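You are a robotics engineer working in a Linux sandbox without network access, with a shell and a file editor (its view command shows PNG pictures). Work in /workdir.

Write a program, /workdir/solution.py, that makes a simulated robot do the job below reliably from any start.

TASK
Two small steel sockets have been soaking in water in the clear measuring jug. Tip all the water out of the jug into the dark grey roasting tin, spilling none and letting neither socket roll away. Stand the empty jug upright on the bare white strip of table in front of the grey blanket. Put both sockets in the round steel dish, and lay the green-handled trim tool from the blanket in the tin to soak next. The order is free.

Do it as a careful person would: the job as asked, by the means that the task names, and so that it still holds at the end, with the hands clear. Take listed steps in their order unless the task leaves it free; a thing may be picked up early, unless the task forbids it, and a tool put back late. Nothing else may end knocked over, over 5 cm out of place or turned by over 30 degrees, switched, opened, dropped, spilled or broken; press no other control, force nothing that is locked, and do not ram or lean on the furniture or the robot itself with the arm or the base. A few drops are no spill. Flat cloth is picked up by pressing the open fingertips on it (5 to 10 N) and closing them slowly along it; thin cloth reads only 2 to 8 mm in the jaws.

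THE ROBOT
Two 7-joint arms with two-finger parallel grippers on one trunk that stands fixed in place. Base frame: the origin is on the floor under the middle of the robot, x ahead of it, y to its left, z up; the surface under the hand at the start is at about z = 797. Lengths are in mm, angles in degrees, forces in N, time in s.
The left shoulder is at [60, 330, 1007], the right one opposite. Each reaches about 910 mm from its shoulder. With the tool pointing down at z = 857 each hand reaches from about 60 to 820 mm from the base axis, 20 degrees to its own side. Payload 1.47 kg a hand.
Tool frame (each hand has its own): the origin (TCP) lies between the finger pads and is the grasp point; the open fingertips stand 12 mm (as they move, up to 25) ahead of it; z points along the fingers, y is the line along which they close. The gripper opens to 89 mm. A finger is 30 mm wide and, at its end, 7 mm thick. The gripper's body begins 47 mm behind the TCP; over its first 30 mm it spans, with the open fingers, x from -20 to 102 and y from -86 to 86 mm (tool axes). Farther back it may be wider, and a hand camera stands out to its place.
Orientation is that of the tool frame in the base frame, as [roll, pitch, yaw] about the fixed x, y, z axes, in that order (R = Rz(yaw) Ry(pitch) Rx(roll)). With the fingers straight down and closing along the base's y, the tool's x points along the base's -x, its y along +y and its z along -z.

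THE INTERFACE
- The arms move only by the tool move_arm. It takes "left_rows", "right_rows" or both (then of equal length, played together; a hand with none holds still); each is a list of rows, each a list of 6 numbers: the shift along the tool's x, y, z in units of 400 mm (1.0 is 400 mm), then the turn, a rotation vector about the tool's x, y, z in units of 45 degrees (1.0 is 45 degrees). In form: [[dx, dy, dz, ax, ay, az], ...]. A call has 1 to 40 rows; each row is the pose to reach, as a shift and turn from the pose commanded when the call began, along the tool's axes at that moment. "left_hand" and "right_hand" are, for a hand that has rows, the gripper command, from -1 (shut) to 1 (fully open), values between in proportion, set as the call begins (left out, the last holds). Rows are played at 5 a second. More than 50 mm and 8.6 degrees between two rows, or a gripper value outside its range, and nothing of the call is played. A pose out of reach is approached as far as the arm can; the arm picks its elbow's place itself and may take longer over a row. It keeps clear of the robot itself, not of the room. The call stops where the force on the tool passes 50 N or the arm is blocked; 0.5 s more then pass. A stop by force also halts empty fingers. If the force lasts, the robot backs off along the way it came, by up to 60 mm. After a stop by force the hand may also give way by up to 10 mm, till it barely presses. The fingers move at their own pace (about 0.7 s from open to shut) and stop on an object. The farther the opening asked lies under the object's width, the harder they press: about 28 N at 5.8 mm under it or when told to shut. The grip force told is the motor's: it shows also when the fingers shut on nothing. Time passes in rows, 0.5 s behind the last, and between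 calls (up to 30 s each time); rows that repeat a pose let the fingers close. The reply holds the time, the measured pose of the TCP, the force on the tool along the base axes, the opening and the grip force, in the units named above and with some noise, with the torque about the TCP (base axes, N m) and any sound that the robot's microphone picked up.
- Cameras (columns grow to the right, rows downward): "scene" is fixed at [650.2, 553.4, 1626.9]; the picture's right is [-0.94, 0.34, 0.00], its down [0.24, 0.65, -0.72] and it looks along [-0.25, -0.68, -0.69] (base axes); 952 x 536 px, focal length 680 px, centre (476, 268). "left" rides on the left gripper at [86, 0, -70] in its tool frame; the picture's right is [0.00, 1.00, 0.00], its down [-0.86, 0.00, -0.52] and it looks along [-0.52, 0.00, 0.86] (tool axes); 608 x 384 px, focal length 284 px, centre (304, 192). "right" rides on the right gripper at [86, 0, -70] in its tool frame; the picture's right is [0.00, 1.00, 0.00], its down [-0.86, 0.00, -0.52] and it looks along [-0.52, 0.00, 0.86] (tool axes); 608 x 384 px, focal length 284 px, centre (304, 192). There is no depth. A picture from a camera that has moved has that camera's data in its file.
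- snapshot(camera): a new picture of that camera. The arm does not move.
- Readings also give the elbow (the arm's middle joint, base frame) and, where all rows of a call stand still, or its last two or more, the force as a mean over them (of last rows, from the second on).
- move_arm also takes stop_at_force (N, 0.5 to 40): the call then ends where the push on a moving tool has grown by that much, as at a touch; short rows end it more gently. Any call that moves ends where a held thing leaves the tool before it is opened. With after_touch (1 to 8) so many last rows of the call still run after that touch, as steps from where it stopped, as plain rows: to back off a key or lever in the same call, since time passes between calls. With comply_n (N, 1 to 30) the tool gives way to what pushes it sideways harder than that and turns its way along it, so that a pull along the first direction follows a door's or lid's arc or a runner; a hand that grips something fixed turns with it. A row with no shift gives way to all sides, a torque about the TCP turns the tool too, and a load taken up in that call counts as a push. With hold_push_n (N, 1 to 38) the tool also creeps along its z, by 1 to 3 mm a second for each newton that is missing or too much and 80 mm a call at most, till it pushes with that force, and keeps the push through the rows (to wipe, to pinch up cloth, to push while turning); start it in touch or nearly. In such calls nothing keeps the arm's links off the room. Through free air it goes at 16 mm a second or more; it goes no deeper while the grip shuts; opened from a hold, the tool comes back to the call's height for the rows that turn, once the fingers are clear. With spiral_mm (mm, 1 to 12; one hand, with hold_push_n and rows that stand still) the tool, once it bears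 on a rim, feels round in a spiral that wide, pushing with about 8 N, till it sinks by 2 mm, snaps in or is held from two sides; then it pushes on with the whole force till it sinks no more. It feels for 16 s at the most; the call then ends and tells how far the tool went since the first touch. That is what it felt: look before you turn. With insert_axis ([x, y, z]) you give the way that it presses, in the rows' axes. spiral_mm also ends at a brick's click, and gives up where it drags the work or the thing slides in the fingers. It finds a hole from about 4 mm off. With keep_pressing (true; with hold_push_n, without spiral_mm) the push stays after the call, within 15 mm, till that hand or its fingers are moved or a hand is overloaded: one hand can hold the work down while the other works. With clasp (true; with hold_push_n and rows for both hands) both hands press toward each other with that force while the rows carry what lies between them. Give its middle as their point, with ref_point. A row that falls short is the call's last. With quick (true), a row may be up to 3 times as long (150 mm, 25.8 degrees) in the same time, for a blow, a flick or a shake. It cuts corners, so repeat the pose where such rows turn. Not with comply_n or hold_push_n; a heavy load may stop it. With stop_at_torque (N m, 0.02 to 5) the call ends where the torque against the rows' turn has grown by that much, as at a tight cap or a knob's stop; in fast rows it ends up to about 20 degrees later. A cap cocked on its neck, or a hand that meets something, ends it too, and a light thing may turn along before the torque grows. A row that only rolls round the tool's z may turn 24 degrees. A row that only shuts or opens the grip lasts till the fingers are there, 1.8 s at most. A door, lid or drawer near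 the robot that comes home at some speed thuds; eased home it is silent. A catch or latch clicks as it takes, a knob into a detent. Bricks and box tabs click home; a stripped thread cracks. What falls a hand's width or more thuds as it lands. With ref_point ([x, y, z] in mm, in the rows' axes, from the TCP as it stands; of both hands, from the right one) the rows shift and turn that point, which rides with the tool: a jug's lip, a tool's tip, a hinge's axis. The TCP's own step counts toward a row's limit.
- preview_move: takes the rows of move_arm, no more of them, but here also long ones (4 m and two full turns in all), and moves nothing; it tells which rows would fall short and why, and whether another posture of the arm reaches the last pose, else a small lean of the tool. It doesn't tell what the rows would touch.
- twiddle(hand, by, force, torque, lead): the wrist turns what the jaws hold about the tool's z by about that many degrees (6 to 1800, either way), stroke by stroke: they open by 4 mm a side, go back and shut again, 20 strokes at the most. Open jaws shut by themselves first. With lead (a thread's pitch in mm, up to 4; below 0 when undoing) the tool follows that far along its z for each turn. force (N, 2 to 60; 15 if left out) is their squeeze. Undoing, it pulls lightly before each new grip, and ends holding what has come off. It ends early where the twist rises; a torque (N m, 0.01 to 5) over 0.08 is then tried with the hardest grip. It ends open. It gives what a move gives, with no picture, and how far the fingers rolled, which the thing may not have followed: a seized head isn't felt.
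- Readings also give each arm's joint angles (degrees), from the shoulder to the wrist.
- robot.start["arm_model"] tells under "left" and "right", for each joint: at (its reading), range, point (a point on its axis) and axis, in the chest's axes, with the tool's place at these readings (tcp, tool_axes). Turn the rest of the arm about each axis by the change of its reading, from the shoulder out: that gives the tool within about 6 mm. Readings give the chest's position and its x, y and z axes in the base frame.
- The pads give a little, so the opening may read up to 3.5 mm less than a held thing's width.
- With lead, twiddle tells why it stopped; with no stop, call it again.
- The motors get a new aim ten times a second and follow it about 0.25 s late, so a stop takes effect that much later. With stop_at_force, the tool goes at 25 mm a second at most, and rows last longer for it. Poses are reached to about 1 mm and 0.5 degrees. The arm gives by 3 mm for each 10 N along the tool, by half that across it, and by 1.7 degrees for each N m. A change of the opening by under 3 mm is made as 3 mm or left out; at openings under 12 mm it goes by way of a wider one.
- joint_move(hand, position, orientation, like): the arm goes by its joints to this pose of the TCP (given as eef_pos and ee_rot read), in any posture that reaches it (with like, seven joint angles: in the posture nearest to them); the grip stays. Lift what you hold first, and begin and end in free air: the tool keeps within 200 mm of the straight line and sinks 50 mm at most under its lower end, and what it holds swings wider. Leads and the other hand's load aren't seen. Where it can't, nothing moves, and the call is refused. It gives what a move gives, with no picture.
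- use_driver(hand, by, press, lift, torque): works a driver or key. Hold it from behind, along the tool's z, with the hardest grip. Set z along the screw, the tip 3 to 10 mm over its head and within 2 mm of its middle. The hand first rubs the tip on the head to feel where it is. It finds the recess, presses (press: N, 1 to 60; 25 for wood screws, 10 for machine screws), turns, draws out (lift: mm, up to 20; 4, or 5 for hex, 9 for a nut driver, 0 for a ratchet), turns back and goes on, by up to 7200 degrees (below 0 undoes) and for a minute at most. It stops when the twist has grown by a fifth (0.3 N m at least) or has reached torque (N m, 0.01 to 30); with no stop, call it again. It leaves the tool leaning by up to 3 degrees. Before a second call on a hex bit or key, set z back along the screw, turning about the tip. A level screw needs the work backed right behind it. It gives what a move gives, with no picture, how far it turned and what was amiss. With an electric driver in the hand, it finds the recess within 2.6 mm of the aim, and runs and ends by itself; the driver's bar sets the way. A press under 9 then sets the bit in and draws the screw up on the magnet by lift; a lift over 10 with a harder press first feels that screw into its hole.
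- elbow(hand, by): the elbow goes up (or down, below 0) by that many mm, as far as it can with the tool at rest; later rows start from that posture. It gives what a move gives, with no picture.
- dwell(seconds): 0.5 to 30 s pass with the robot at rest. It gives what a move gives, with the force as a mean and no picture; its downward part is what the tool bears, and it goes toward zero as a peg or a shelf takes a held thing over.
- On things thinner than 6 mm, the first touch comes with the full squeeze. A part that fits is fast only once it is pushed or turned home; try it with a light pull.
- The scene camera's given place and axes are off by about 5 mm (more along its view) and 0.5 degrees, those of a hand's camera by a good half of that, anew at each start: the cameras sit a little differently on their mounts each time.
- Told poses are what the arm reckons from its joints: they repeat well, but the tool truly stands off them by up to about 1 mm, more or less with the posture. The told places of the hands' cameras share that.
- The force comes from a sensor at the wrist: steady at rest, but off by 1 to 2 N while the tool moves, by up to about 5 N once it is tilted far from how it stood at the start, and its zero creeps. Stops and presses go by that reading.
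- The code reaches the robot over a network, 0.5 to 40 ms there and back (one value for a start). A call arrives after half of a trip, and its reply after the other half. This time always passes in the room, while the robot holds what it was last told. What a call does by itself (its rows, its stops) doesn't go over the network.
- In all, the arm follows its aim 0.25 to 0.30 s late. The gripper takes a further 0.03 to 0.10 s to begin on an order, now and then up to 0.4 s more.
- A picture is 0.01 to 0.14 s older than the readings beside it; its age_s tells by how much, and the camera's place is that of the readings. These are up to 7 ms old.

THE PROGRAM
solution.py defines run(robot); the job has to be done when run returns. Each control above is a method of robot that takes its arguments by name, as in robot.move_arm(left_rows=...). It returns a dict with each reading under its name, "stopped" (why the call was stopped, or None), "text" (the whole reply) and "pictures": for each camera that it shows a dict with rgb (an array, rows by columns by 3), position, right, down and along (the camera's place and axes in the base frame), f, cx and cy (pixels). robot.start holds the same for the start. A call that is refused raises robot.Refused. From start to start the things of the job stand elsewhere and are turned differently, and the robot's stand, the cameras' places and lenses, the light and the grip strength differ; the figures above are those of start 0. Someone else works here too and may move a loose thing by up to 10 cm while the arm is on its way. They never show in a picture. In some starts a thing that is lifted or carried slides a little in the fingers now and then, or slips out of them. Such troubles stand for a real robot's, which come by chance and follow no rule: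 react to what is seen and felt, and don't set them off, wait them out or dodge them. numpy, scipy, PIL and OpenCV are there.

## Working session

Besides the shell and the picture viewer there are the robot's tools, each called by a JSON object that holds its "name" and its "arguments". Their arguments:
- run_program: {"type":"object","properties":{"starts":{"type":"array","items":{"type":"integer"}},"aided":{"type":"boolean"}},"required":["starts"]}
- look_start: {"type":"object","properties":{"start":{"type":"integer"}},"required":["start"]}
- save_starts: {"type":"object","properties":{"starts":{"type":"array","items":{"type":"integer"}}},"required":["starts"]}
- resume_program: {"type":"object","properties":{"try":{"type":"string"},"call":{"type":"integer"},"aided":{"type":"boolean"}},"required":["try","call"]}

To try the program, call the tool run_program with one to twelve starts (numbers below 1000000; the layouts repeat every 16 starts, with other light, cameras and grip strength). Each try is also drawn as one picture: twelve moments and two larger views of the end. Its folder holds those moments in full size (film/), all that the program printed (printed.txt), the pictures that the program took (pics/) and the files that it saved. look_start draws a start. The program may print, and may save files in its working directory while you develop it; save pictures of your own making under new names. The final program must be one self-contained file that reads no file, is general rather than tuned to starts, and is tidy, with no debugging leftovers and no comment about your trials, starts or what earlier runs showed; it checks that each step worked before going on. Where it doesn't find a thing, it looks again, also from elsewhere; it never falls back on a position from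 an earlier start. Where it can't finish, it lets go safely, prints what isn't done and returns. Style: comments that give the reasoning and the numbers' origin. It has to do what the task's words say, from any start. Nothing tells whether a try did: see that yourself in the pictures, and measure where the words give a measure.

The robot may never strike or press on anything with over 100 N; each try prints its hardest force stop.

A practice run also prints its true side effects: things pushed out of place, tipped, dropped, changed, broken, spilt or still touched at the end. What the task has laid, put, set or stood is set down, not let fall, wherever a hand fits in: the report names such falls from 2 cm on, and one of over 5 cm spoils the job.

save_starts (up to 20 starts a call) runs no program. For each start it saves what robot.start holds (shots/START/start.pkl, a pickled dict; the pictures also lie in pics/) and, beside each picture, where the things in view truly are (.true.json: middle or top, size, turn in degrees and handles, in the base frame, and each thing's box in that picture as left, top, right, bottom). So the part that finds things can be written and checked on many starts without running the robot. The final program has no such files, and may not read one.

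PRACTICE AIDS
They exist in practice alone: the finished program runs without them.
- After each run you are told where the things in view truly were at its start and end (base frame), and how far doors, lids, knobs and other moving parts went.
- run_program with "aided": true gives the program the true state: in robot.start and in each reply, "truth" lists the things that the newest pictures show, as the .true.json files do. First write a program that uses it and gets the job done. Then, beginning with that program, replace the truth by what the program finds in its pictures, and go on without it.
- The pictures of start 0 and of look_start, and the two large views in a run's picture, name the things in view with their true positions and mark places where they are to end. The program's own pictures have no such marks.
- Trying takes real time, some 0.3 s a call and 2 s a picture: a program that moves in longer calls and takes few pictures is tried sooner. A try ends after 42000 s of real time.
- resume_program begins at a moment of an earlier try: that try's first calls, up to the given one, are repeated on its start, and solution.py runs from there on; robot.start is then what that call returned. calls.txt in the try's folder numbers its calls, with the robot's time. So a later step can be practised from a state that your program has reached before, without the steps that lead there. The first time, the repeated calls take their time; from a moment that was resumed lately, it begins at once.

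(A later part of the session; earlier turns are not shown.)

View /workdir/dev/jugs_last.png

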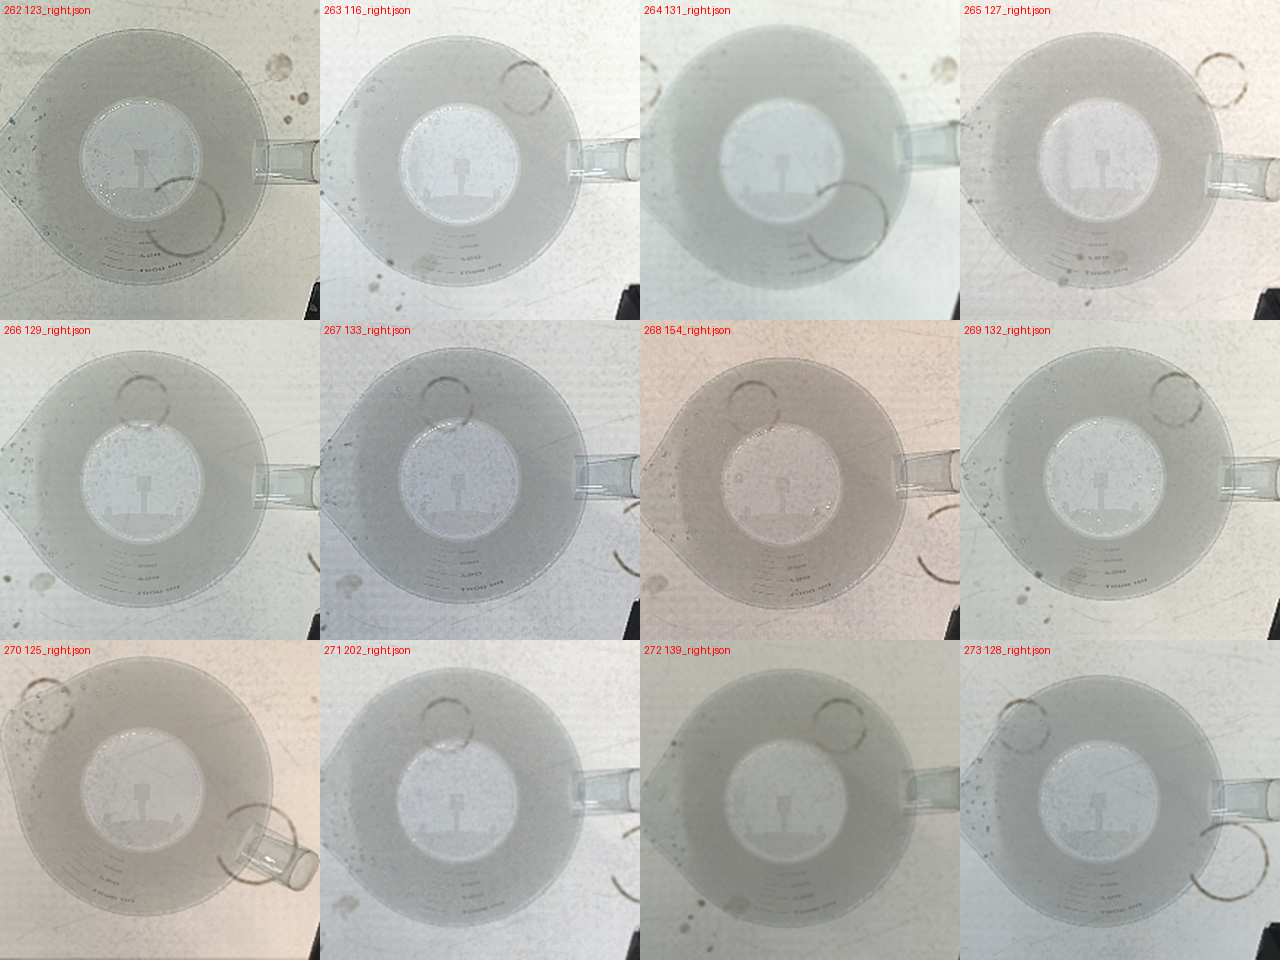

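View /workdir/dev/spill_272.png

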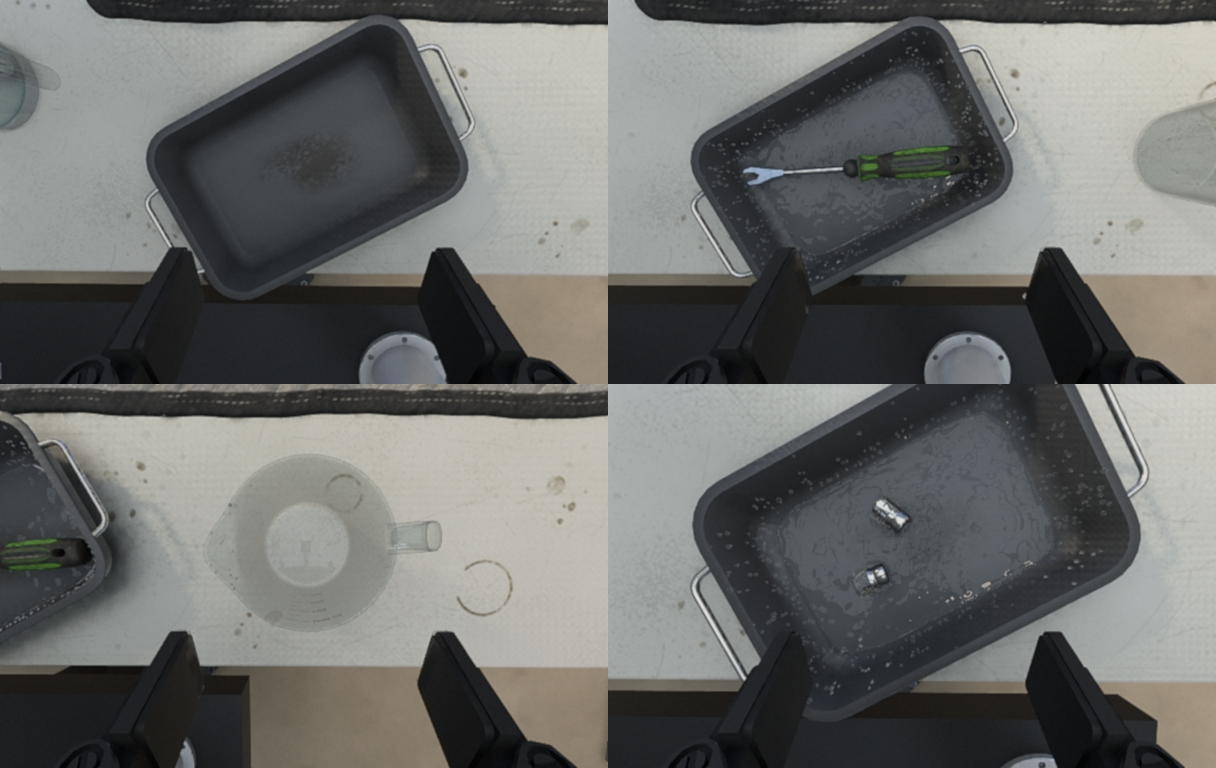

